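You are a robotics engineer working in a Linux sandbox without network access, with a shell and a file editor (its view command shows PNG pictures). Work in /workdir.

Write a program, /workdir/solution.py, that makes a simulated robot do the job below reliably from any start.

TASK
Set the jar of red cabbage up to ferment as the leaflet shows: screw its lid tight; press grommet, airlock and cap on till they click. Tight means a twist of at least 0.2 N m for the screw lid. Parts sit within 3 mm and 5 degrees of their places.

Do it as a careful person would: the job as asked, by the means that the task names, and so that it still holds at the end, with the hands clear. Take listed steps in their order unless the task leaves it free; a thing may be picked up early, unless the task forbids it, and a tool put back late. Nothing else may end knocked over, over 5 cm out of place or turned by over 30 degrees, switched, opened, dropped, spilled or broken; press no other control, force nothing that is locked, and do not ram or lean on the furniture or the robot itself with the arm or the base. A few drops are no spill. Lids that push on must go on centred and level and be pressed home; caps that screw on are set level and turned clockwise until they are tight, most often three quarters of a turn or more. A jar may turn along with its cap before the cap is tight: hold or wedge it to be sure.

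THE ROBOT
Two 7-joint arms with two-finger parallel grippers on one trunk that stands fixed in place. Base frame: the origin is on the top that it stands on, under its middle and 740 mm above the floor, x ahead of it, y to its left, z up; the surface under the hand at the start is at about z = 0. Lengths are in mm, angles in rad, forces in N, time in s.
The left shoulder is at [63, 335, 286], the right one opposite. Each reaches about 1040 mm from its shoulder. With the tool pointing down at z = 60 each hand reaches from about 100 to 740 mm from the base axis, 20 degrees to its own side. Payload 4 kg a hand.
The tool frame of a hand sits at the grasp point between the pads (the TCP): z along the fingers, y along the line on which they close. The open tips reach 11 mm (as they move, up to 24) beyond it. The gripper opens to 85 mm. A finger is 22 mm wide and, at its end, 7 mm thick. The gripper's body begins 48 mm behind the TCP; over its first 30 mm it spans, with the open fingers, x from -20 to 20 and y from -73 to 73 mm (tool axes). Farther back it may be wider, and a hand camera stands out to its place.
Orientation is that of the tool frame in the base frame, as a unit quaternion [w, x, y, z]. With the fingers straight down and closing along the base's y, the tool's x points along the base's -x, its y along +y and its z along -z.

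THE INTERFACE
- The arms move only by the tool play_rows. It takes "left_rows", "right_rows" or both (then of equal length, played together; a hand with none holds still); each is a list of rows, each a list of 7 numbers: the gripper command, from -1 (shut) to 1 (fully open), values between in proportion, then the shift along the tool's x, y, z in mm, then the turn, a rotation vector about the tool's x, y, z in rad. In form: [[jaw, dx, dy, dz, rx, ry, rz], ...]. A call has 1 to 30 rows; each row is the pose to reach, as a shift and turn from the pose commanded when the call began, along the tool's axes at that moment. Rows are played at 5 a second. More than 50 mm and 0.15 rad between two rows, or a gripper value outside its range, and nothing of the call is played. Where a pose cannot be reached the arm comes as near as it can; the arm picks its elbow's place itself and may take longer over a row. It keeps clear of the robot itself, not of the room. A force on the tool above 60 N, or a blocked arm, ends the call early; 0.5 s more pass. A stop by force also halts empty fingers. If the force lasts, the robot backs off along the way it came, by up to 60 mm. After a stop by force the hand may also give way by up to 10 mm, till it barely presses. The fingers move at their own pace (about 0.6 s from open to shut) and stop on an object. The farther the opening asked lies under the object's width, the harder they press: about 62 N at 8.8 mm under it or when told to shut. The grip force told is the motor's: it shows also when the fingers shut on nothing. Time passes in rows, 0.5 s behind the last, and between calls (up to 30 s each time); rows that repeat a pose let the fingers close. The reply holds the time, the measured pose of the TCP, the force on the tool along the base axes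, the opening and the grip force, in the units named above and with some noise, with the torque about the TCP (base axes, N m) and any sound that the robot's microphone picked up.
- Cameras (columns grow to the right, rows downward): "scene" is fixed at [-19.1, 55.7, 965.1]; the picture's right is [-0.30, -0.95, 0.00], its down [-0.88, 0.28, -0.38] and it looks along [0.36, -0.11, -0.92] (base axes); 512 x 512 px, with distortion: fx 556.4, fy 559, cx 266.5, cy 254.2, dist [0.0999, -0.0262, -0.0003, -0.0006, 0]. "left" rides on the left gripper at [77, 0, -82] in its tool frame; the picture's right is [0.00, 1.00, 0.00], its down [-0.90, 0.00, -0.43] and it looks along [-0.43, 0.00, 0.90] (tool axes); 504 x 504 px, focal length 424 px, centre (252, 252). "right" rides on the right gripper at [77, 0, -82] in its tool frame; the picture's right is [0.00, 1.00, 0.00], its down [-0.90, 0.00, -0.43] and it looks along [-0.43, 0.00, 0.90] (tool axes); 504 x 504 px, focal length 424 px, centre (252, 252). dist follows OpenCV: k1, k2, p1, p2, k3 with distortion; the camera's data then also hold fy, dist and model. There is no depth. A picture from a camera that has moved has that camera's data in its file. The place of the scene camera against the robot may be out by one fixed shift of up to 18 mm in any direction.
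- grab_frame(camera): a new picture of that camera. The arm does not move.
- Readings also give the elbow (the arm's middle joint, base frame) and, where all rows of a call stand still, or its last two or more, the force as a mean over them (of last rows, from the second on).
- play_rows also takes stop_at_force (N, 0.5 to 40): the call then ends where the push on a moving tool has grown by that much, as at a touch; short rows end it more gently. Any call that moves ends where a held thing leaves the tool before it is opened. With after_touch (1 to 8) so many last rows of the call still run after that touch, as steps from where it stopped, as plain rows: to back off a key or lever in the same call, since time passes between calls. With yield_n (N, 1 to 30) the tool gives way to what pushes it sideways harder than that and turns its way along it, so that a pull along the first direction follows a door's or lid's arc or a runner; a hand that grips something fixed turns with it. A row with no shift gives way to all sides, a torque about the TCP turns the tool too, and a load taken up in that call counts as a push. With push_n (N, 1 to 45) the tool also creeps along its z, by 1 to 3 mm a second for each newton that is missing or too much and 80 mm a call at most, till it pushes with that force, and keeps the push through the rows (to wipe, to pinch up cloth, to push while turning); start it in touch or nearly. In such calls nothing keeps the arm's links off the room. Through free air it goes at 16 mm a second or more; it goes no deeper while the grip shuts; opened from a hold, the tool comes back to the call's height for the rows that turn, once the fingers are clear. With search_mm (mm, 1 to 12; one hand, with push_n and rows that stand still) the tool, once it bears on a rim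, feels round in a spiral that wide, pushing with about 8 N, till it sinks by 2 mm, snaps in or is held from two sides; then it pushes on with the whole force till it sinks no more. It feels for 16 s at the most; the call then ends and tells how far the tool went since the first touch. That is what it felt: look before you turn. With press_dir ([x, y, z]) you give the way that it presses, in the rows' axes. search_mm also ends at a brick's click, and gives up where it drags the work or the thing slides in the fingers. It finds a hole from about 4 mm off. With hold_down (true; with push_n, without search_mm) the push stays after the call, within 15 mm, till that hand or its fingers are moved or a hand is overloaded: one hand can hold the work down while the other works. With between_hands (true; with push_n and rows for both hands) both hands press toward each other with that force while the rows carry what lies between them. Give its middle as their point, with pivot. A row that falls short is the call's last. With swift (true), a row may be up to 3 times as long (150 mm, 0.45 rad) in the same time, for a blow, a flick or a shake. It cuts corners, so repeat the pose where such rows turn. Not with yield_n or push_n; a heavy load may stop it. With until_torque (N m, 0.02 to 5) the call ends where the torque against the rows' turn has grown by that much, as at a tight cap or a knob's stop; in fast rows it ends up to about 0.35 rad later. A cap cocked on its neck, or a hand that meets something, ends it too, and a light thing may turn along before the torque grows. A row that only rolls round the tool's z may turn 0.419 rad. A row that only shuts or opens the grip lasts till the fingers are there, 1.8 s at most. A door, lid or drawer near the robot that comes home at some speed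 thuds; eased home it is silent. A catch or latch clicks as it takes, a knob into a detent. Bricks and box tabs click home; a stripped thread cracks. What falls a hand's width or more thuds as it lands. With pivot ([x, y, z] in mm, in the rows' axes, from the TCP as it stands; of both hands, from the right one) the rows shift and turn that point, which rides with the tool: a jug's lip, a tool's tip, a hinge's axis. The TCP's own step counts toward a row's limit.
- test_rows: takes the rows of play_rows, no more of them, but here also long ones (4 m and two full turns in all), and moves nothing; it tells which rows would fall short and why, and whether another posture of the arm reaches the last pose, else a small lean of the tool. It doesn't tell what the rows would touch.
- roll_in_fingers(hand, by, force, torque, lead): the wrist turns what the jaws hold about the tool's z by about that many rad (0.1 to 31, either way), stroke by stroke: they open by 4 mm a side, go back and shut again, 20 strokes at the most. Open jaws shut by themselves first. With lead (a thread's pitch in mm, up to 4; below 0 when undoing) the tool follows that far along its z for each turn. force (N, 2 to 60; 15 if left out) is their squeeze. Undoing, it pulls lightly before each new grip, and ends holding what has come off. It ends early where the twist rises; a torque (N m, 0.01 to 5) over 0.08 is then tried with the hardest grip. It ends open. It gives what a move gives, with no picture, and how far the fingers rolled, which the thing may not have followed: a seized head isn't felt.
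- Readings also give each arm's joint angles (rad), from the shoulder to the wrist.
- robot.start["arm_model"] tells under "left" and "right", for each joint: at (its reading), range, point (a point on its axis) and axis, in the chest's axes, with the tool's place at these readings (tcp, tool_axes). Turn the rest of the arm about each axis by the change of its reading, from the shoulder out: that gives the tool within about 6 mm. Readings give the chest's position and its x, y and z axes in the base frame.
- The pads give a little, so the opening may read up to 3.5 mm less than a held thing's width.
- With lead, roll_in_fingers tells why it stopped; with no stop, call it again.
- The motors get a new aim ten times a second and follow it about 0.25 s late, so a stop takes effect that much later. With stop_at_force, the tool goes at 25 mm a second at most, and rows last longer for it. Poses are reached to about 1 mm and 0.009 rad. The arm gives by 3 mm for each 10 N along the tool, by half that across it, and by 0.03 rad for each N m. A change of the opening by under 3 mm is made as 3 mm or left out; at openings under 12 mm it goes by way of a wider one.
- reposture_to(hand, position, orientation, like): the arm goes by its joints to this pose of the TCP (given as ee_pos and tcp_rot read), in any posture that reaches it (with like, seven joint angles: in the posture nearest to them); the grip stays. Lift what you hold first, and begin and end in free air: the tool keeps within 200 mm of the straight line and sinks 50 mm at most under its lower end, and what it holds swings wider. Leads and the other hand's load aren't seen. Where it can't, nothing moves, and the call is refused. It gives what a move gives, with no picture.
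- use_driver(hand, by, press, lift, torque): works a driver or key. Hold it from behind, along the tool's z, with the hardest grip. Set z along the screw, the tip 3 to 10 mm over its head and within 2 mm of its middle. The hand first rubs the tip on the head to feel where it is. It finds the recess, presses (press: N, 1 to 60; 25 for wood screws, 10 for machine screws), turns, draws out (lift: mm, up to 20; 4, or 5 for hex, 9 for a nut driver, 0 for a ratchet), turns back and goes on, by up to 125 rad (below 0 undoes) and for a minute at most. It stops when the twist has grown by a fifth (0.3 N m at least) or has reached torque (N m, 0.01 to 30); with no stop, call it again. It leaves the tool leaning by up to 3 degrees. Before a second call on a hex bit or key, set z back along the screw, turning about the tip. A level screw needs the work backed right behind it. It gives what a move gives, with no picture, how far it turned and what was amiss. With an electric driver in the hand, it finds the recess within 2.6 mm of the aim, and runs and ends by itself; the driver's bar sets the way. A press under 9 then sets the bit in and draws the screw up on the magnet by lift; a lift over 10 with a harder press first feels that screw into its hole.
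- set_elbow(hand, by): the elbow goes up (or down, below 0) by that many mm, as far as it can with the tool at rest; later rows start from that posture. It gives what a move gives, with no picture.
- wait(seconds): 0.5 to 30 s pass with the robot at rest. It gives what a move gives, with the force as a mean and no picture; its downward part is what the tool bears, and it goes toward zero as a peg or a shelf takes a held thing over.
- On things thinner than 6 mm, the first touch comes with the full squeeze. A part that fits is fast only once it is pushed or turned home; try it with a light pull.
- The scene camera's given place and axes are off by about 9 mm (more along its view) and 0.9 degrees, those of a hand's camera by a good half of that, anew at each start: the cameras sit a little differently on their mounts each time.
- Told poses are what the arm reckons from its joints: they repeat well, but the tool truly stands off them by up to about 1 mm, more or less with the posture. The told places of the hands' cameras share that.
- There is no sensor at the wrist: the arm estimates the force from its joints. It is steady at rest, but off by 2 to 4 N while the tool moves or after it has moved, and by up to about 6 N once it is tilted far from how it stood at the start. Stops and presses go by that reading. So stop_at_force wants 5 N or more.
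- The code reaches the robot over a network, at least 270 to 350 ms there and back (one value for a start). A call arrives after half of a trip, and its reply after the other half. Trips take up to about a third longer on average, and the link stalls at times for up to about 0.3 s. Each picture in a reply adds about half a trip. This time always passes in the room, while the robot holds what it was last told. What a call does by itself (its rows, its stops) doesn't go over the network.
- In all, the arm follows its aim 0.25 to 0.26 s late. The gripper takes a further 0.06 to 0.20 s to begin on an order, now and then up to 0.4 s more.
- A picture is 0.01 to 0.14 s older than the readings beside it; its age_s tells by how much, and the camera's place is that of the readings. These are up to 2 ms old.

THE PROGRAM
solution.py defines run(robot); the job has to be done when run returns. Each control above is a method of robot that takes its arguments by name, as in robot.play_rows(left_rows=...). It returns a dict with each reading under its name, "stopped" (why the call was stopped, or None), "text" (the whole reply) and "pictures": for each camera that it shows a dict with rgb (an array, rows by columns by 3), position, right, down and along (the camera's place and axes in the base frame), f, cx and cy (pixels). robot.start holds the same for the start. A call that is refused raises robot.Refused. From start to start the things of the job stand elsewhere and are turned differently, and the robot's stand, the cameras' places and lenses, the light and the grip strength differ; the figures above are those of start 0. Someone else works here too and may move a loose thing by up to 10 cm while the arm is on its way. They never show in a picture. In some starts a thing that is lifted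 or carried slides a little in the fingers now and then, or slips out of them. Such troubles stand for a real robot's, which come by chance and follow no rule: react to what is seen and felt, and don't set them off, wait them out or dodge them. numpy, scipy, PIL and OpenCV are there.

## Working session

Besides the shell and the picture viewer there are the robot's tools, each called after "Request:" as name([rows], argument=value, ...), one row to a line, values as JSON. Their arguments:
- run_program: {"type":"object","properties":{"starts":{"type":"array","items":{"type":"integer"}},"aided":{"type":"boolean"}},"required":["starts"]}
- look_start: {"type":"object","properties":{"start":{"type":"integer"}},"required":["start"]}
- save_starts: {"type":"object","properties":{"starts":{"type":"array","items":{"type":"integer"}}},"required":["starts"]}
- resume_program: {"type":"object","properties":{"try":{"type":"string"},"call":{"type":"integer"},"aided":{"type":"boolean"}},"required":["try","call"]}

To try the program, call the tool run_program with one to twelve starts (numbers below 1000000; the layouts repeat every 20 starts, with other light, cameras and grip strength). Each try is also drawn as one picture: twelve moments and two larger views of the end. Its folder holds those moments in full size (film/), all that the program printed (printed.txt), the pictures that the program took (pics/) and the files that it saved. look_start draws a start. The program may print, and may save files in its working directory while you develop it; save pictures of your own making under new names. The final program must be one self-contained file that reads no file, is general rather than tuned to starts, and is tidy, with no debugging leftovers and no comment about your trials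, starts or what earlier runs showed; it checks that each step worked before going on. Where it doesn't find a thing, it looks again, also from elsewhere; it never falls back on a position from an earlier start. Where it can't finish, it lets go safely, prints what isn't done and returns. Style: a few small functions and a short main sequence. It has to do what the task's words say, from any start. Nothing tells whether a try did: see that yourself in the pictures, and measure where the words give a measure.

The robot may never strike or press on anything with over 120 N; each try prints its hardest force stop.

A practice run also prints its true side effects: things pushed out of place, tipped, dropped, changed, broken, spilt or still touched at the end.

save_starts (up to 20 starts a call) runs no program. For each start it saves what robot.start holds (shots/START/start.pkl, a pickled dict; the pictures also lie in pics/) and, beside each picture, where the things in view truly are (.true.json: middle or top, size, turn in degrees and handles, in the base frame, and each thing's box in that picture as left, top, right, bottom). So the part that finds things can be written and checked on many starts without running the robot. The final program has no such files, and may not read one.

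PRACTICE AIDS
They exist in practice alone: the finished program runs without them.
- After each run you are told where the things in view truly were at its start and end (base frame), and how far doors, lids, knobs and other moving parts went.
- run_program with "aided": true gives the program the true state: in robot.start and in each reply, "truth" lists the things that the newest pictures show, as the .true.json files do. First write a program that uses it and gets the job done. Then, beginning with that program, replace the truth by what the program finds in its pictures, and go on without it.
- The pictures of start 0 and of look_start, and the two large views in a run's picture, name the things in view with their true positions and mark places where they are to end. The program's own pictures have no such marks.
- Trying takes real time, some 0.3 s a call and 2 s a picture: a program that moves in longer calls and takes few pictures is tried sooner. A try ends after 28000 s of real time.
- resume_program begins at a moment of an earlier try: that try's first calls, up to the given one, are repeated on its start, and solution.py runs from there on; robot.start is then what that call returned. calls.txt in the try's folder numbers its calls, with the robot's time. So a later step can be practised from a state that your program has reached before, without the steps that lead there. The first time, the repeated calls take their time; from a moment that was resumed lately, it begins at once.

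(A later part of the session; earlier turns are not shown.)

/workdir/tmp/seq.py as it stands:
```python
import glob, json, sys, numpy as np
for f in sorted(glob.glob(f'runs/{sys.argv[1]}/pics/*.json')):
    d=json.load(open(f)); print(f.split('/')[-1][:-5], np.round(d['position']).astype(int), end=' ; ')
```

```bash
cd /workdir && python - <<'E'
from PIL import Image, ImageDraw
W=Image.new('RGB',(4*380,2*380))
for i,n in enumerate(['045_left','047_left','187_right','283_right','290_right','295_right','319_right','390_right']):
    im=Image.open(f'runs/074_start207/pics/{n}.png').convert('RGB').resize((380,380)); ImageDraw.Draw(im).text((4,4),n,fill=(255,255,0)); W.paste(im,((i%4)*380,(i//4)*380))
W.save('tmp/m.png')
E
```

```text
(no output)
```

View /workdir/tmp/m.png

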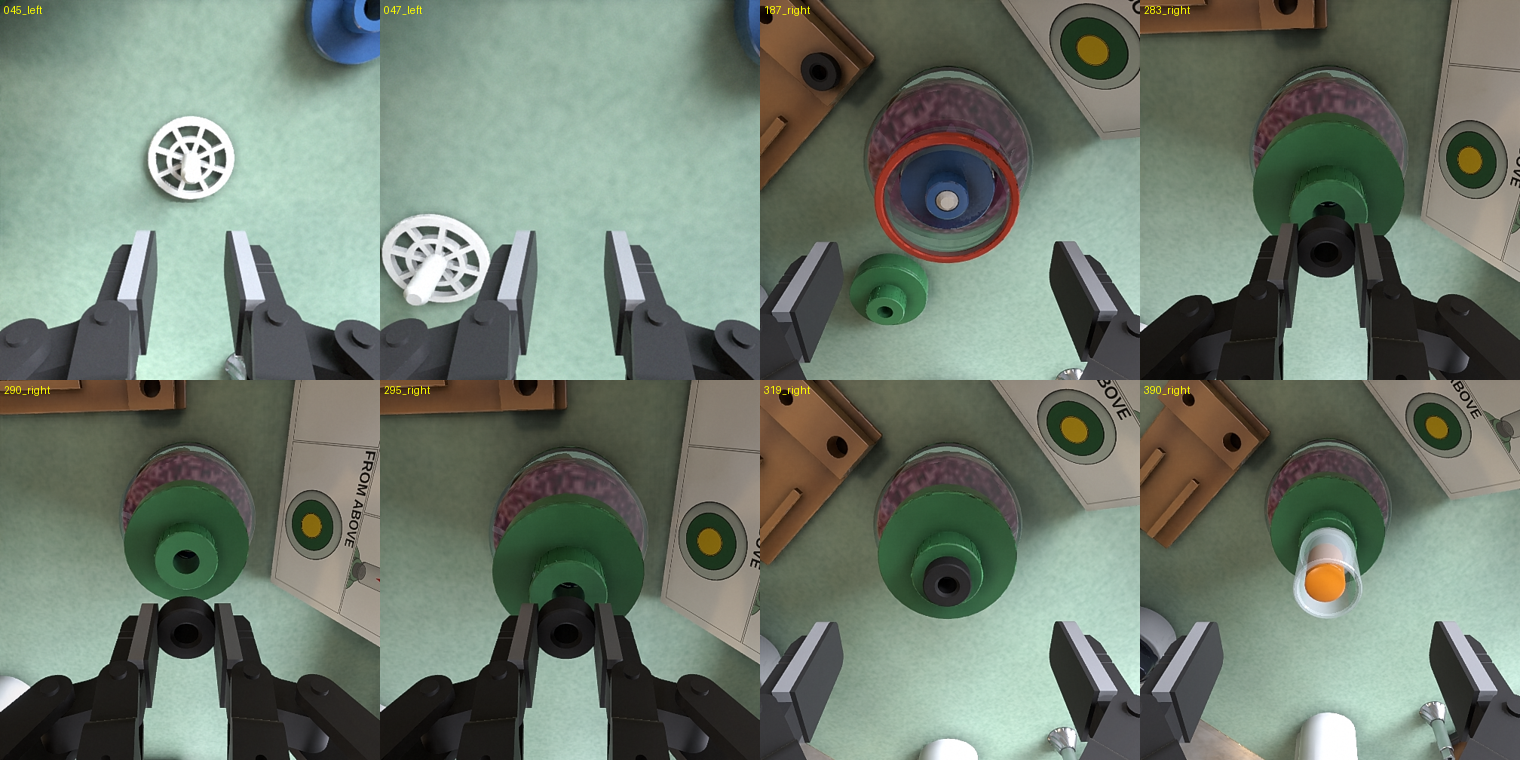

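Request:
run_program(starts=[212,213,214,215,216,217,218,219,220,221,222,223])

```text
start 212: the program ran to its end; ended at 1156 s after 385 calls; force stops 0; side effects: pickle float on the floor; picture: runs/075_start212/film.png
truly, at the start (base frame, mm): jar of red cabbage middle [332.0, -77.0, 70.0], turned -84.0 degrees; press grid middle [114.0, -13.0, 16.0], turned 24.0 degrees; stoneware weight middle [308.0, -264.0, 13.0], turned -128.0 degrees; sealing ring middle [260.0, 50.0, 19.0], turned -90.0 degrees; float middle [153.0, 191.0, 17.0], turned -82.0 degrees; screw lid middle [193.0, -205.0, 22.0], turned 80.0 degrees; grommet middle [370.0, 23.0, 36.0], turned -90.0 degrees; airlock cup middle [165.0, 123.0, 18.0], turned 10.0 degrees; airlock cap middle [272.0, 148.0, 8.0], turned -20.0 degrees; leaflet middle [521.0, 42.0, 133.0], turned -92.0 degrees; drying rest middle [305.0, 50.0, 17.0], turned -90.0 degrees; leaflet middle [721.0, 80.0, 133.0], turned 90.0 degrees
truly, at the end (base frame, mm): jar of red cabbage middle [333.0, -77.0, 70.0], turned -85.0 degrees; float middle [-417.0, 362.0, -729.0], turned 111.0 degrees; screw lid middle [333.0, -77.0, 142.0], turned -104.0 degrees; grommet middle [333.0, -77.0, 166.0], turned -92.0 degrees; airlock cup middle [333.0, -77.0, 190.0], turned -180.0 degrees; airlock cap middle [272.0, 148.0, 8.0], turned -20.0 degrees; copper hopper middle [255.0, -590.0, 144.0], turned -90.0 degrees; coffee mill middle [255.0, -590.0, 103.0], turned -90.0 degrees; grounds drawer middle [237.0, -590.0, 44.0], turned -90.0 degrees; scrap tray middle [240.0, -755.0, 14.0], turned -90.0 degrees; new burr middle [220.0, -460.0, 41.0], turned -90.0 degrees
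grommet: it stuck 6 mm too high
float: it slipped out of the fingers
float: not found: float
Not done: float, airlock cap

start 213: the program ran to its end; ended at 1127 s after 415 calls; force stops 0; side effects: none; picture: runs/075_start213/film.png
truly, at the start (base frame, mm): jar of red cabbage middle [278.0, -98.0, 70.0], turned -90.0 degrees; press grid middle [291.0, -205.0, 16.0], turned -93.0 degrees; stoneware weight middle [127.0, -58.0, 13.0], turned 61.0 degrees; sealing ring middle [238.0, 49.0, 19.0], turned -88.0 degrees; float middle [216.0, 220.0, 17.0], turned -10.0 degrees; screw lid middle [329.0, -359.0, 22.0], turned -29.0 degrees; grommet middle [349.0, 26.0, 36.0], turned -88.0 degrees; airlock cup middle [369.0, 127.0, 18.0], turned 158.0 degrees; airlock cap middle [280.0, 273.0, 8.0], turned 170.0 degrees; leaflet middle [507.0, 38.0, 133.0], turned -88.0 degrees; drying rest middle [283.0, 51.0, 17.0], turned -88.0 degrees; leaflet middle [721.0, 80.0, 133.0], turned 90.0 degrees
truly, at the end (base frame, mm): jar of red cabbage middle [280.0, -98.0, 70.0], turned -90.0 degrees; float middle [281.0, -97.0, 204.0], turned -11.0 degrees; screw lid middle [280.0, -98.0, 142.0], turned 144.0 degrees; grommet middle [280.0, -98.0, 166.0], turned -90.0 degrees; airlock cup middle [280.0, -98.0, 190.0], turned -85.0 degrees; airlock cap middle [280.0, -98.0, 222.0], turned 173.0 degrees; copper hopper middle [255.0, -590.0, 144.0], turned -90.0 degrees; coffee mill middle [255.0, -590.0, 103.0], turned -90.0 degrees; grounds drawer middle [237.0, -590.0, 44.0], turned -90.0 degrees; scrap tray middle [240.0, -755.0, 14.0], turned -90.0 degrees; new burr middle [220.0, -460.0, 41.0], turned -90.0 degrees
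grommet: it does not sit right
airlock cup: it slipped out of the fingers

start 214: the program ran to its end; ended at 923 s after 345 calls; force stops 0; side effects: none; picture: runs/075_start214/film.png
truly, at the start (base frame, mm): jar of red cabbage middle [340.0, -56.0, 70.0], turned -75.0 degrees; press grid middle [96.0, -217.0, 16.0], turned 29.0 degrees; stoneware weight middle [428.0, -205.0, 13.0], turned -98.0 degrees; sealing ring middle [222.0, 86.0, 19.0], turned -91.0 degrees; float middle [204.0, 287.0, 17.0], turned 165.0 degrees; screw lid middle [117.0, -102.0, 22.0], turned 103.0 degrees; grommet middle [331.0, 57.0, 36.0], turned -91.0 degrees; airlock cup middle [379.0, 196.0, 18.0], turned 45.0 degrees; airlock cap middle [112.0, 138.0, 8.0], turned 95.0 degrees; leaflet middle [529.0, 80.0, 133.0], turned -90.0 degrees; leaflet middle [721.0, 130.0, 133.0], turned 90.0 degrees; drying rest middle [267.0, 85.0, 17.0], turned -91.0 degrees
truly, at the end (base frame, mm): jar of red cabbage middle [341.0, -56.0, 70.0], turned -76.0 degrees; stoneware weight middle [341.0, -55.0, 122.0], turned -95.0 degrees; float middle [343.0, -56.0, 204.0], turned 163.0 degrees; screw lid middle [341.0, -56.0, 142.0], turned -86.0 degrees; grommet middle [341.0, -56.0, 166.0], turned -90.0 degrees; airlock cup middle [341.0, -56.0, 190.0], turned 149.0 degrees; airlock cap middle [341.0, -56.0, 222.0], turned 95.0 degrees; knurled nut middle [255.0, -540.0, 205.0], turned -90.0 degrees; copper hopper middle [255.0, -540.0, 144.0], turned -90.0 degrees; coffee mill middle [255.0, -540.0, 103.0], turned -90.0 degrees; grounds drawer middle [237.0, -540.0, 44.0], turned -90.0 degrees; scrap tray middle [240.0, -705.0, 14.0], turned -90.0 degrees

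start 215: the program ran to its end; ended at 927 s after 340 calls; force stops 0; side effects: none; picture: runs/075_start215/film.png
truly, at the start (base frame, mm): jar of red cabbage middle [318.0, -42.0, 70.0], turned -92.0 degrees; press grid middle [363.0, -284.0, 16.0], turned -21.0 degrees; stoneware weight middle [176.0, -82.0, 13.0], turned 8.0 degrees; sealing ring middle [197.0, 103.0, 19.0], turned -77.0 degrees; float middle [227.0, 341.0, 17.0], turned -160.0 degrees; screw lid middle [197.0, -258.0, 22.0], turned 76.0 degrees; grommet middle [310.0, 101.0, 36.0], turned -77.0 degrees; airlock cup middle [266.0, 305.0, 18.0], turned -82.0 degrees; airlock cap middle [314.0, 226.0, 8.0], turned -90.0 degrees; leaflet middle [529.0, 80.0, 133.0], turned -90.0 degrees; drying rest middle [241.0, 113.0, 17.0], turned -77.0 degrees; leaflet middle [721.0, 130.0, 133.0], turned 90.0 degrees
truly, at the end (base frame, mm): jar of red cabbage middle [319.0, -43.0, 70.0], turned -93.0 degrees; stoneware weight middle [320.0, -43.0, 122.0], turned 7.0 degrees; float middle [320.0, -43.0, 204.0], turned -159.0 degrees; screw lid middle [319.0, -43.0, 142.0], turned -113.0 degrees; grommet middle [319.0, -43.0, 166.0], turned -75.0 degrees; airlock cup middle [319.0, -43.0, 190.0], turned 150.0 degrees; airlock cap middle [319.0, -43.0, 222.0], turned -90.0 degrees; knurled nut middle [255.0, -540.0, 205.0], turned -90.0 degrees; copper hopper middle [255.0, -540.0, 144.0], turned -90.0 degrees; coffee mill middle [255.0, -540.0, 103.0], turned -90.0 degrees; grounds drawer middle [237.0, -540.0, 44.0], turned -90.0 degrees; scrap tray middle [240.0, -705.0, 14.0], turned -90.0 degrees

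start 216: the program ran to its end; ended at 963 s after 376 calls; force stops 0; side effects: none; picture: runs/075_start216/film.png
truly, at the start (base frame, mm): jar of red cabbage middle [302.0, -60.0, 70.0], turned -74.0 degrees; press grid middle [155.0, -31.0, 16.0], turned -132.0 degrees; stoneware weight middle [330.0, -241.0, 13.0], turned -6.0 degrees; sealing ring middle [260.0, 100.0, 19.0], turned -90.0 degrees; float middle [164.0, 260.0, 17.0], turned 156.0 degrees; screw lid middle [232.0, -277.0, 22.0], turned -178.0 degrees; grommet middle [370.0, 73.0, 36.0], turned -90.0 degrees; airlock cup middle [349.0, 288.0, 18.0], turned 77.0 degrees; airlock cap middle [315.0, 193.0, 8.0], turned 69.0 degrees; leaflet middle [519.0, 57.0, 133.0], turned -88.0 degrees; drying rest middle [305.0, 100.0, 17.0], turned -90.0 degrees; new burr middle [220.0, -410.0, 41.0], turned -90.0 degrees; knurled nut middle [255.0, -540.0, 205.0], turned -90.0 degrees; orange t-shirt middle [757.0, -269.0, 36.0], its own corners (two of the hem, then the upper outer ends) [[836.0, -264.0, 5.0], [764.0, -272.0, 5.0], [708.0, -171.0, 5.0], [812.0, -346.0, 5.0]], the middle of its top edge [673.0, -246.0, 9.0], 20% lying open; leaflet middle [721.0, 130.0, 133.0], turned 90.0 degrees; enamel basin middle [760.0, -260.0, 40.0], turned 90.0 degrees
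truly, at the end (base frame, mm): jar of red cabbage middle [303.0, -59.0, 70.0], turned -74.0 degrees; screw lid middle [303.0, -59.0, 142.0], turned -6.0 degrees; grommet middle [303.0, -59.0, 166.0], turned -90.0 degrees; airlock cup middle [303.0, -59.0, 190.0], turned 151.0 degrees; airlock cap middle [303.0, -59.0, 222.0], turned 69.0 degrees; knurled nut middle [255.0, -540.0, 205.0], turned -90.0 degrees; copper hopper middle [255.0, -540.0, 144.0], turned -90.0 degrees; coffee mill middle [255.0, -540.0, 103.0], turned -90.0 degrees; grounds drawer middle [237.0, -540.0, 44.0], turned -90.0 degrees; scrap tray middle [240.0, -705.0, 14.0], turned -90.0 degrees
grommet: it stuck 5 mm too high
airlock cap: a part popped out

start 217: the program ran to its end; ended at 931 s after 345 calls; force stops 0; side effects: none; picture: runs/075_start217/film.png
truly, at the start (base frame, mm): jar of red cabbage middle [309.0, -63.0, 70.0], turned -100.0 degrees; press grid middle [376.0, -354.0, 16.0], turned -65.0 degrees; stoneware weight middle [318.0, -266.0, 13.0], turned -82.0 degrees; sealing ring middle [242.0, 122.0, 19.0], turned -115.0 degrees; float middle [162.0, 248.0, 17.0], turned -125.0 degrees; grommet middle [330.0, 50.0, 36.0], turned -115.0 degrees; airlock cup middle [174.0, -38.0, 18.0], turned -147.0 degrees; airlock cap middle [321.0, 258.0, 8.0], turned -10.0 degrees; leaflet middle [525.0, 68.0, 133.0], turned -89.0 degrees; leaflet middle [721.0, 130.0, 133.0], turned 90.0 degrees; drying rest middle [283.0, 102.0, 17.0], turned -115.0 degrees
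truly, at the end (base frame, mm): jar of red cabbage middle [310.0, -64.0, 70.0], turned -101.0 degrees; float middle [310.0, -63.0, 204.0], turned -123.0 degrees; screw lid middle [310.0, -64.0, 142.0], turned -90.0 degrees; grommet middle [310.0, -64.0, 166.0], turned -106.0 degrees; airlock cup middle [310.0, -64.0, 190.0], turned 59.0 degrees; airlock cap middle [310.0, -64.0, 222.0], turned -9.0 degrees; knurled nut middle [255.0, -540.0, 205.0], turned -90.0 degrees; copper hopper middle [255.0, -540.0, 144.0], turned -90.0 degrees; coffee mill middle [255.0, -540.0, 103.0], turned -90.0 degrees; grounds drawer middle [237.0, -540.0, 44.0], turned -90.0 degrees; scrap tray middle [240.0, -705.0, 14.0], turned -90.0 degrees

start 218: the program ran to its end; ended at 904 s after 343 calls; force stops 0; side effects: none; picture: runs/075_start218/film.png
truly, at the start (base frame, mm): jar of red cabbage middle [285.0, -114.0, 70.0], turned -90.0 degrees; press grid middle [319.0, -265.0, 16.0], turned -62.0 degrees; stoneware weight middle [95.0, -184.0, 13.0], turned 174.0 degrees; sealing ring middle [174.0, 75.0, 19.0], turned -111.0 degrees; float middle [215.0, 189.0, 17.0], turned 47.0 degrees; screw lid middle [206.0, -262.0, 22.0], turned -153.0 degrees; grommet middle [267.0, 11.0, 36.0], turned -111.0 degrees; airlock cup middle [247.0, 183.0, 18.0], turned -73.0 degrees; airlock cap middle [329.0, 118.0, 8.0], turned -32.0 degrees; leaflet middle [479.0, 30.0, 133.0], turned -90.0 degrees; leaflet middle [671.0, 80.0, 133.0], turned 90.0 degrees; drying rest middle [216.0, 59.0, 17.0], turned -111.0 degrees
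truly, at the end (base frame, mm): jar of red cabbage middle [286.0, -115.0, 70.0], turned -88.0 degrees; float middle [285.0, -113.0, 204.0], turned 55.0 degrees; screw lid middle [286.0, -115.0, 142.0], turned 21.0 degrees; grommet middle [286.0, -115.0, 166.0], turned -102.0 degrees; airlock cup middle [286.0, -115.0, 190.0], turned -65.0 degrees; airlock cap middle [286.0, -115.0, 222.0], turned -33.0 degrees; knurled nut middle [205.0, -590.0, 205.0], turned -90.0 degrees; copper hopper middle [205.0, -590.0, 144.0], turned -90.0 degrees; coffee mill middle [205.0, -590.0, 103.0], turned -90.0 degrees; grounds drawer middle [187.0, -590.0, 44.0], turned -90.0 degrees; scrap tray middle [190.0, -755.0, 14.0], turned -90.0 degrees; new burr middle [170.0, -460.0, 41.0], turned -90.0 degrees

start 219: the program ran to its end; ended at 919 s after 344 calls; force stops 0; side effects: none; picture: runs/075_start219/film.png
truly, at the start (base frame, mm): jar of red cabbage middle [231.0, -90.0, 70.0], turned -99.0 degrees; press grid middle [308.0, -229.0, 16.0], turned 4.0 degrees; stoneware weight middle [400.0, -336.0, 13.0], turned 64.0 degrees; sealing ring middle [183.0, 47.0, 19.0], turned -89.0 degrees; float middle [123.0, 259.0, 17.0], turned -34.0 degrees; screw lid middle [260.0, -343.0, 22.0], turned 76.0 degrees; grommet middle [294.0, 22.0, 36.0], turned -89.0 degrees; airlock cup middle [208.0, -212.0, 18.0], turned -115.0 degrees; airlock cap middle [77.0, 200.0, 8.0], turned 112.0 degrees; leaflet middle [467.0, 4.0, 133.0], turned -88.0 degrees; orange t-shirt middle [707.0, -319.0, 36.0], its own corners (two of the hem, then the upper outer ends) [[786.0, -314.0, 5.0], [714.0, -322.0, 5.0], [658.0, -221.0, 5.0], [762.0, -396.0, 5.0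]], the middle of its top edge [623.0, -296.0, 9.0], 20% lying open; enamel basin middle [710.0, -310.0, 40.0], turned 90.0 degrees; leaflet middle [671.0, 80.0, 133.0], turned 90.0 degrees; drying rest middle [228.0, 48.0, 17.0], turned -89.0 degrees
truly, at the end (base frame, mm): jar of red cabbage middle [232.0, -90.0, 70.0], turned -99.0 degrees; float middle [233.0, -90.0, 204.0], turned -36.0 degrees; screw lid middle [232.0, -90.0, 142.0], turned -111.0 degrees; grommet middle [232.0, -90.0, 166.0], turned -90.0 degrees; airlock cup middle [232.0, -90.0, 190.0], turned 91.0 degrees; airlock cap middle [232.0, -90.0, 222.0], turned 112.0 degrees; knurled nut middle [205.0, -590.0, 205.0], turned -90.0 degrees; copper hopper middle [205.0, -590.0, 144.0], turned -90.0 degrees; coffee mill middle [205.0, -590.0, 103.0], turned -90.0 degrees; grounds drawer middle [187.0, -590.0, 44.0], turned -90.0 degrees; scrap tray middle [190.0, -755.0, 14.0], turned -90.0 degrees; new burr middle [170.0, -460.0, 41.0], turned -90.0 degrees

start 220: the program ran to its end; ended at 1072 s after 386 calls; force stops 0; side effects: none; picture: runs/075_start220/film.png
truly, at the start (base frame, mm): jar of red cabbage middle [268.0, -102.0, 70.0], turned -90.0 degrees; press grid middle [478.0, -232.0, 16.0], turned 173.0 degrees; stoneware weight middle [384.0, -371.0, 13.0], turned 63.0 degrees; sealing ring middle [186.0, 112.0, 19.0], turned -90.0 degrees; float middle [430.0, -145.0, 17.0], turned -90.0 degrees; screw lid middle [301.0, -233.0, 22.0], turned -8.0 degrees; grommet middle [296.0, 86.0, 36.0], turned -90.0 degrees; airlock cup middle [322.0, 183.0, 18.0], turned 48.0 degrees; airlock cap middle [156.0, -38.0, 8.0], turned 179.0 degrees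; leaflet middle [455.0, 94.0, 133.0], turned -90.0 degrees; leaflet middle [721.0, 80.0, 133.0], turned 90.0 degrees; new burr middle [220.0, -460.0, 41.0], turned -90.0 degrees; drying rest middle [231.0, 113.0, 17.0], turned -90.0 degrees; coffee mill middle [255.0, -590.0, 103.0], turned -90.0 degrees
truly, at the end (base frame, mm): jar of red cabbage middle [268.0, -102.0, 70.0], turned -90.0 degrees; screw lid middle [268.0, -102.0, 142.0], turned 170.0 degrees; grommet middle [268.0, -102.0, 166.0], turned -90.0 degrees; airlock cup middle [268.0, -102.0, 190.0], turned -176.0 degrees; airlock cap middle [268.0, -102.0, 222.0], turned -170.0 degrees; copper hopper middle [255.0, -590.0, 144.0], turned -90.0 degrees; coffee mill middle [255.0, -590.0, 103.0], turned -90.0 degrees; grounds drawer middle [237.0, -590.0, 44.0], turned -90.0 degrees; scrap tray middle [240.0, -755.0, 14.0], turned -90.0 degrees; new burr middle [220.0, -460.0, 41.0], turned -90.0 degrees
screw lid: the screw lid is not where it was

start 221: the program ran to its end; ended at 1268 s after 451 calls; force stops 0; side effects: none; picture: runs/075_start221/film.png
truly, at the start (base frame, mm): jar of red cabbage middle [280.0, -29.0, 70.0], turned -88.0 degrees; press grid middle [355.0, -247.0, 16.0], turned -90.0 degrees; stoneware weight middle [181.0, -161.0, 13.0], turned -171.0 degrees; sealing ring middle [260.0, 100.0, 19.0], turned -90.0 degrees; float middle [182.0, 239.0, 17.0], turned 13.0 degrees; screw lid middle [226.0, -281.0, 22.0], turned 58.0 degrees; grommet middle [370.0, 73.0, 36.0], turned -90.0 degrees; airlock cup middle [247.0, 191.0, 18.0], turned 142.0 degrees; airlock cap middle [134.0, -26.0, 8.0], turned -89.0 degrees; leaflet middle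 [529.0, 80.0, 133.0], turned -90.0 degrees; drying rest middle [305.0, 100.0, 17.0], turned -90.0 degrees; leaflet middle [721.0, 130.0, 133.0], turned 90.0 degrees; new burr middle [220.0, -410.0, 41.0], turned -90.0 degrees
truly, at the end (base frame, mm): jar of red cabbage middle [279.0, -29.0, 70.0], turned -87.0 degrees; screw lid middle [279.0, -29.0, 142.0], turned -118.0 degrees; grommet middle [279.0, -29.0, 166.0], turned -91.0 degrees; airlock cup middle [279.0, -29.0, 190.0], turned 166.0 degrees; airlock cap middle [279.0, -29.0, 222.0], turned -93.0 degrees; knurled nut middle [255.0, -540.0, 205.0], turned -90.0 degrees; copper hopper middle [255.0, -540.0, 144.0], turned -90.0 degrees; coffee mill middle [255.0, -540.0, 103.0], turned -90.0 degrees; grounds drawer middle [237.0, -540.0, 44.0], turned -90.0 degrees; scrap tray middle [240.0, -705.0, 14.0], turned -90.0 degrees
screw lid: it slipped out of the fingers
screw lid: it slipped out of the fingers
airlock cap: a part popped out

start 222: the program ran to its end; ended at 917 s after 342 calls; force stops 0; side effects: none; picture: runs/075_start222/film.png
truly, at the start (base frame, mm): jar of red cabbage middle [325.0, 14.0, 70.0], turned -111.0 degrees; press grid middle [445.0, -201.0, 16.0], turned 171.0 degrees; stoneware weight middle [285.0, -226.0, 13.0], turned 78.0 degrees; sealing ring middle [260.0, 150.0, 19.0], turned -90.0 degrees; float middle [167.0, 223.0, 17.0], turned -128.0 degrees; screw lid middle [104.0, -133.0, 22.0], turned -109.0 degrees; grommet middle [370.0, 123.0, 36.0], turned -90.0 degrees; airlock cup middle [249.0, 238.0, 18.0], turned -10.0 degrees; airlock cap middle [200.0, -19.0, 8.0], turned -127.0 degrees; leaflet middle [521.0, 122.0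, 133.0], turned -92.0 degrees; drying rest middle [305.0, 150.0, 17.0], turned -90.0 degrees; knurled nut middle [255.0, -490.0, 205.0], turned -90.0 degrees
truly, at the end (base frame, mm): jar of red cabbage middle [326.0, 15.0, 70.0], turned -111.0 degrees; screw lid middle [326.0, 15.0, 142.0], turned 65.0 degrees; grommet middle [326.0, 15.0, 166.0], turned -90.0 degrees; airlock cup middle [326.0, 15.0, 190.0], turned 165.0 degrees; airlock cap middle [326.0, 15.0, 222.0], turned -128.0 degrees; knurled nut middle [255.0, -490.0, 205.0], turned -90.0 degrees; copper hopper middle [255.0, -490.0, 144.0], turned -90.0 degrees; coffee mill middle [255.0, -490.0, 103.0], turned -90.0 degrees; grounds drawer middle [237.0, -490.0, 44.0], turned -90.0 degrees; scrap tray middle [240.0, -655.0, 14.0], turned -90.0 degrees

start 223: the program ran to its end; ended at 1633 s after 497 calls; force stops 0; side effects: none; picture: runs/075_start223/film.png
truly, at the start (base frame, mm): jar of red cabbage middle [301.0, 64.0, 70.0], turned -95.0 degrees; press grid middle [403.0, -177.0, 16.0], turned -14.0 degrees; stoneware weight middle [305.0, -236.0, 13.0], turned 117.0 degrees; sealing ring middle [256.0, 210.0, 19.0], turned -89.0 degrees; float middle [30.0, 125.0, 17.0], turned 179.0 degrees; screw lid middle [173.0, -60.0, 22.0], turned 178.0 degrees; grommet middle [367.0, 185.0, 36.0], turned -89.0 degrees; airlock cup middle [272.0, 357.0, 18.0], turned -53.0 degrees; airlock cap middle [192.0, 56.0, 8.0], turned 24.0 degrees; leaflet middle [518.0, 166.0, 133.0], turned -88.0 degrees; drying rest middle [301.0, 211.0, 17.0], turned -89.0 degrees; leaflet middle [721.0, 230.0, 133.0], turned 90.0 degrees; knurled nut middle [255.0, -440.0, 205.0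], turned -90.0 degrees; copper hopper middle [255.0, -440.0, 144.0], turned -90.0 degrees; new burr middle [220.0, -310.0, 41.0], turned -90.0 degrees
truly, at the end (base frame, mm): jar of red cabbage middle [297.0, 62.0, 70.0], turned -94.0 degrees; float middle [30.0, 125.0, 17.0], turned 179.0 degrees; screw lid middle [297.0, 62.0, 142.0], turned -10.0 degrees; grommet middle [297.0, 62.0, 166.0], turned -90.0 degrees; airlock cup middle [80.0, 522.0, 18.0], turned -123.0 degrees; airlock cap middle [192.0, 56.0, 8.0], turned 24.0 degrees; knurled nut middle [255.0, -440.0, 205.0], turned -90.0 degrees; copper hopper middle [255.0, -440.0, 144.0], turned -90.0 degrees; scrap tray middle [240.0, -605.0, 14.0], turned -90.0 degrees; coffee mill middle [255.0, -440.0, 103.0], turned -90.0 degrees; grounds drawer middle [237.0, -440.0, 44.0], turned -90.0 degrees
press grid: the press grid is not where it was
airlock cup: it slipped out of the fingers
airlock cup: it slipped out of the fingers
airlock cup: no room to take the airlock cup
airlock cup: not found: airlock cup
Not done: airlock cup, float, airlock cap
```

```bash
cd /workdir; python tmp/seq.py 075_start212 | tr ';' '\n' | tail -52 | head -24 | tr '\n' ';'; echo; python tmp/seq.py 075_start223 | tr ';' '\n' | sed -n '58,140p' | tr '\n' ';'
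```

```text
 256_right [352  -2 332] ; 259_right [341 -54 354] ; 261_right [355  -2 292] ; 269_right [391 -25 314] ; 283_right [391 -24 311] ; 289_left [292 146 148] ; 291_left [292 146  89] ; 296_left [292 147 149] ; 300_left [251  14 382] ; 302_left [293 -76 354] ; 311_left [ 375 -140  367] ; 327_left [ 376 -140  362] ; 333_right [220 153 220] ; 335_right [220 153 160] ; 340_right [220 153 220] ; 348_left [214 144 421] ; 350_left [240  72 421] ; 352_left [315  58 422] ; 354_left [365 116 421] ; 356_left [341 188 422] ; 358_left [267 205 421] ; 363_right [ 267 -203  421] ; 365_right [ 342 -187  420] ; 367_right [ 365 -115  421] ;
 212_right [315 -58 420] ; 215_right [239 -72 421] ; 217_right [ 214 -144  421] ; 221_right [372  63 276] ; 226_left [246 -80 222] ; 229_left [246 -81 161] ; 234_left [246 -81 221] ; 237_left [318  56 348] ; 239_left [370  42 286] ; 248_left [347 120 307] ; 298_left [347   4 300] ; 304_right [366 262 231] ; 306_right [366 261 171] ; 311_right [366 261 231] ; 314_right [296  83 354] ; 316_right [295 138 292] ; 325_right [335 127 314] ; 338_right [334 128 311] ; 342_right [342 265 176] ; 345_right [340 265 116] ; 350_right [340 265 176] ; 359_left [214 142 421] ; 361_left [240  71 422] ; 364_left [314  58 421] ; 366_left [365 115 421] ; 368_left [340 187 422] ; 370_left [266 203 422] ; 374_right [ 266 -203  421] ; 376_right [ 340 -187  421] ; 378_right [ 365 -116  421] ; 380_right [314 -58 421] ; 383_right [239 -72 421] ; 385_right [ 214 -144  421] ; 388_right [242 365 124] ; 390_right [242 364  64] ; 396_right [242 365 124] ; 405_left [214 143 421] ; 407_left [239  71 421] ; 409_left [315  57 422] ; 411_left [365 115 421] ; 414_left [341 187 422] ; 416_left [265 203 421] ; 420_right [ 266 -204  421] ; 422_right [ 340 -188  421] ; 424_right [ 364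 -116  420] ; 426_right [315 -58 421] ; 428_right [240 -72 420] ; 430_right [ 214 -144  420] ; 435_left [151  96 421] ; 437_left [154  20 421] ; 439_left [221 -17 421] ; 441_left [287  22 421] ; 443_left [287  97 421] ; 445_left [220 136 421] ; 449_right [ 220 -137  420] ; 451_right [286 -99 420] ; 453_right [286 -23 421] ; 456_right [220  16 421] ; 458_right [154 -21 420] ; 460_right [152 -97 421] ; 464_left [214 143 422] ; 466_left [240  71 421] ; 468_left [314  57 421] ; 470_left [365 115 421] ; 472_left [340 187 421] ; 475_left [266 202 421] ; 479_right [ 266 -204  421] ; 481_right [ 340 -188  421] ; 483_right [ 365 -116  421] ; 485_right [315 -58 421] ; 487_right [240 -72 420] ; 489_right [ 213 -144  421] ; 494_left [152  96 422] ; 496_left [154  20 421] ; 498_left [221 -18 421] ; 500_left [287  22 421] ; 502_left [286  98 421] ; 504_left [220 136 421] ; 508_right [ 220 -137  421] ; 510_right [286 -99 421] ; 512_right [286 -22 420] ; 514_right [221  17 420] ; 516_right [154 -20 421] ;
```

View /workdir/runs/075_start223/film.png

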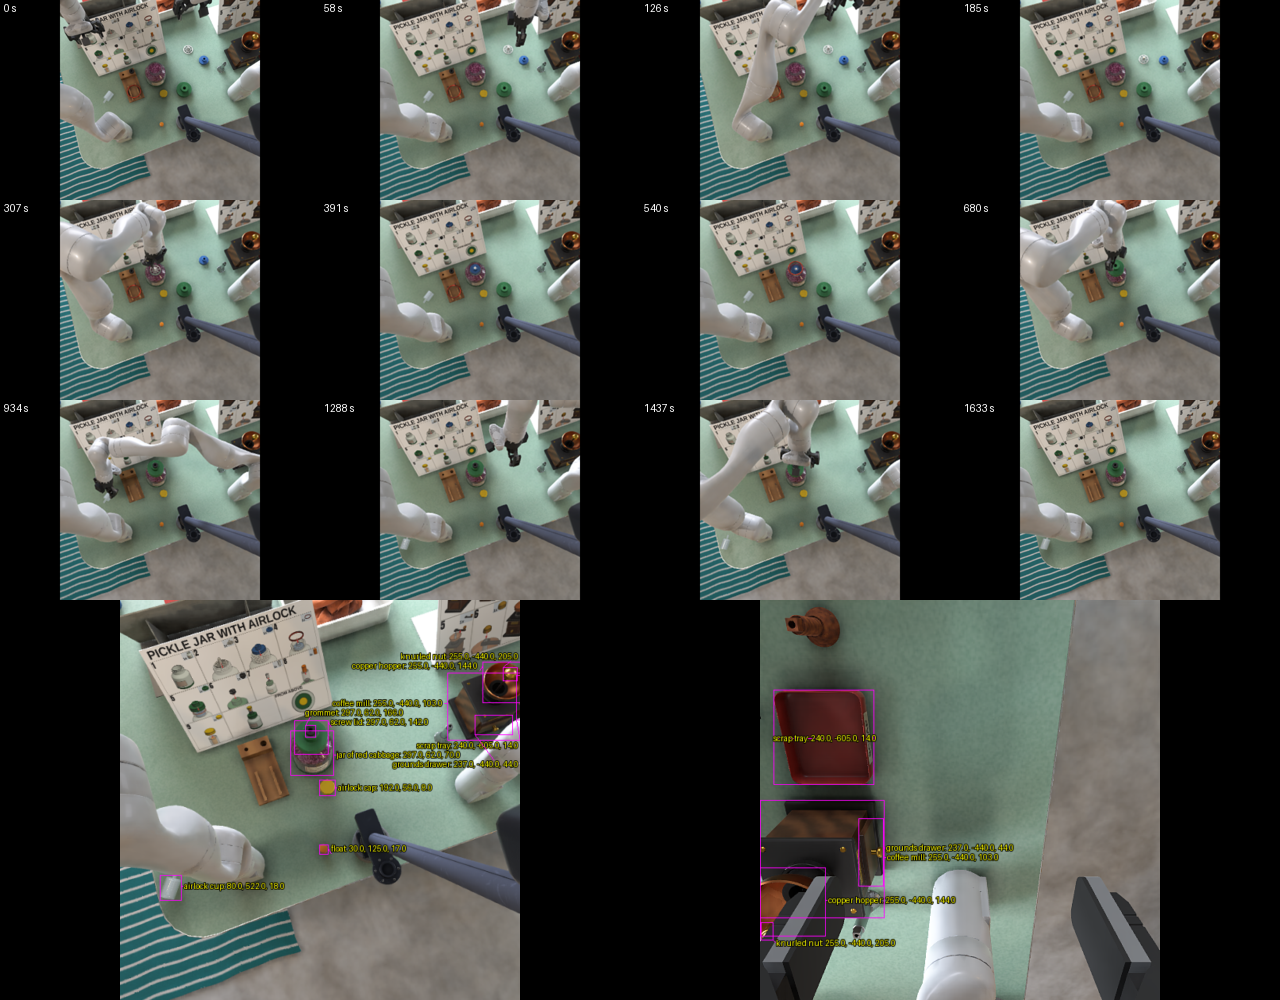

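```bash
cd /workdir && python - <<'E'
from PIL import Image, ImageDraw
W=Image.new('RGB',(4*380,2*380))
for i,(r,n) in enumerate([(212,'333_right'),(212,'335_right'),(212,'340_right'),(212,'348_left'),(223,'345_right'),(223,'350_right'),(223,'390_right'),(223,'396_right')]):
    im=Image.open(f'runs/075_start{r}/pics/{n}.png').convert('RGB').resize((380,380)); ImageDraw.Draw(im).text((4,4),f'{r} {n}',fill=(255,255,0)); W.paste(im,((i%4)*380,(i//4)*380))
W.save('tmp/m.png')
E
sed -n 272,292p runs/075_start212/calls.txt; echo; sed -n 318,380p runs/075_start223/calls.txt | tr '\n' ';'
```

```text
272 767.5 s play_rows
273 769.0 s play_rows
274 770.4 s play_rows
275 772.0 s play_rows
276 773.5 s play_rows
277 775.1 s play_rows
278 776.6 s play_rows
279 778.1 s play_rows
280 780.6 s play_rows
281 783.5 s play_rows
282 785.1 s play_rows
283 786.3 s reposture_to
284 788.2 s play_rows
285 788.6 s grab_frame
286 792.8 s play_rows
287 800.2 s reposture_to
288 807.9 s reposture_to
289 817.1 s play_rows
290 817.5 s grab_frame
291 821.2 s play_rows
292 821.6 s grab_frame
```

View /workdir/tmp/m.png

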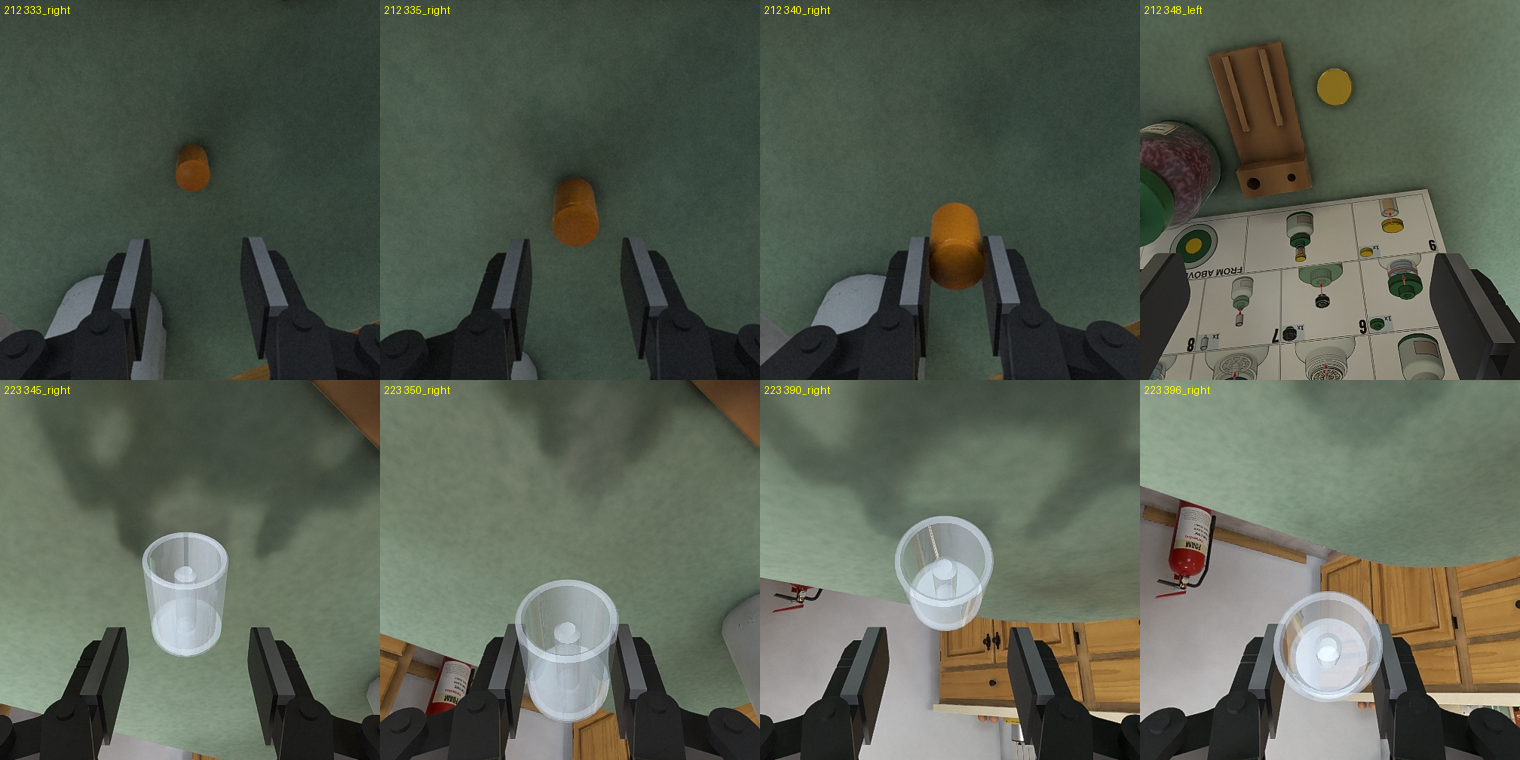

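```bash
cd /workdir && for f in $(grep -al ' pop' runs/0[5-7]*/log.txt); do echo "== $f"; grep -a -B7 -A2 -m1 ' pop' $f | cut -c1-130; done 2>&1 | head -120; echo; grep -a 'stuck' runs/0[5-7]*/log.txt | cut -c1-120
```

```text
== runs/057_start106/log.txt
322   871 fit pic64 screw lid 0.57 moved [0.4 0.2 0. ] tilt 0.0 err [-0.  1.  0.] true [285.0, -27.0, 142.0] tilt 0
322   871 fit pic64 airlock cap 0.76/75/76 moved [-0.3 -0.3 -0.8] tilt 0.0 err [-0.3  0.7  0.7] true [285.0, -27.0, 223.0] tilt 0
323   873    . play r [284.2 -26.3 266.5] F [-0.6 -0.4  0.3] Tz 0.09 w 11.7 g0 q [-0. -0.]   
324   875    . play r [284.7 -25.7 255.5] F [1.2 0.6 2.6] Tz -0.06 w 11.7 g0 q [-0. -0.] stop  the force on the tool changed by as
325   877    . play r [285.  -25.5 255.4] F [1.1 0.1 5.5] Tz -0.05 w 11.7 g0 q [-0. -0.]   
326   878    . play r [285.2 -25.6 255.1] F [ 0.6 -0.9  9.3] Tz -0.06 w 11.7 g0 q [-0. -0.]   
327   880    . play r [285.5 -25.8 254.9] F [-1.5 -1.2 13.6] Tz -0.06 w 11.7 g0 q [-0. -0.]   
328   881    . play r [285.5 -25.4 253.9] F [-2.2 -2.1 15.2] Tz -0.1 w 12.0 g0 q [-0. -0.]  snap, pop 
329   884    . play r [285.7 -26.3 306.8] F [ 0.1  0.6 -0.8] Tz -0.21 w 11.7 g0 q [-0.1 -0. ]  snap 
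329   884 >> inspect  right airlock cap 
== runs/059_start126/log.txt
322   872    . play r [286.2 -28.2 266.2] F [ 0.9 -2.4  0.6] Tz -0.05 w 11.6 g0 q [-0. -0.]   
323   874    . play r [286.4 -28.  255.3] F [ 1.3 -2.2  0.6] Tz -0.07 w 11.6 g0 q [-0. -0.] stop  the force on the tool changed by
324   876    . play r [286.6 -27.7 255.2] F [ 1.  -2.4  3.6] Tz -0.06 w 11.6 g0 q [-0. -0.]   
325   877    . play r [287.  -27.5 254.9] F [ 0.4 -3.4  7.7] Tz -0.07 w 11.6 g0 q [-0. -0.]   
326   878    . play r [286.9 -27.5 254.8] F [ 1.  -3.8 11.5] Tz -0.07 w 11.6 g0 q [-0. -0.]   
327   880    . play r [287.1 -27.7 254.7] F [ 0.2 -3.4 15.4] Tz -0.07 w 11.6 g0 q [-0. -0.]   
328   882    . play r [287.2 -27.7 254.6] F [-0.7 -4.2 19.4] Tz -0.07 w 11.6 g0 q [-0. -0.]   
329   883    . play r [286.8 -27.8 253.5] F [-1.9 -5.5 24. ] Tz -0.06 w 11.9 g0 q [-0. -0.]  snap, pop 
330   886    . play r [286.4 -28.6 301.8] F [ 1.1  0.4 -1.7] Tz -0.2 w 11.6 g0 q [-0.1 -0. ]  snap 
330   886 >> inspect  right airlock cap 
== runs/060_start143/log.txt
321   880    . play r [300.9  64.1 254.9] F [-1.3 -1.8  4.9] Tz 0.0 w 11.5 g0 q [-0. -0.]   
322   881    . play r [300.6  64.5 255. ] F [-0.4 -1.2  7.7] Tz 0.01 w 11.5 g0 q [-0. -0.]   
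323   882    . play r [300.8  64.2 254.9] F [-1.5 -0.4 10.7] Tz 0.02 w 11.5 g0 q [-0. -0.]   
324   884    . play r [300.7  64.5 254.7] F [-1.7 -1.8 14.2] Tz 0.01 w 11.5 g0 q [-0. -0.]   
325   885    . play r [300.9  64.5 254.6] F [-2.4 -1.5 17.5] Tz 0.01 w 11.5 g0 q [-0. -0.]   
326   887    . play r [300.9  64.5 254.5] F [-1.4 -1.2 20.7] Tz -0.02 w 11.5 g0 q [-0. -0.]   
327   888    . play r [300.8  64.2 253.5] F [-1.  -1.2 24.2] Tz -0.03 w 11.5 g0 q [-0. -0.]  snap 
328   891    . play r [300.   63.2 299.8] F [ 0.6 -0.2  0.4] Tz -0.2 w 11.5 g0 q [-0. -0.]  pop 
328   891 >> inspect  right airlock cap 
329   893    . play r [300.5  63.  339.6] F [-0.3  0.   1.1] Tz -0.18 w 11.5 g0 q [-0. -0.]   

runs/059_start129/log.txt:253   759 !! set_on it stuck 22 mm too high
runs/059_start129/log.txt:265   790 !! set_on it stuck 12 mm too high
runs/059_start129/log.txt:277   818 !! set_on it stuck 13 mm too high
```

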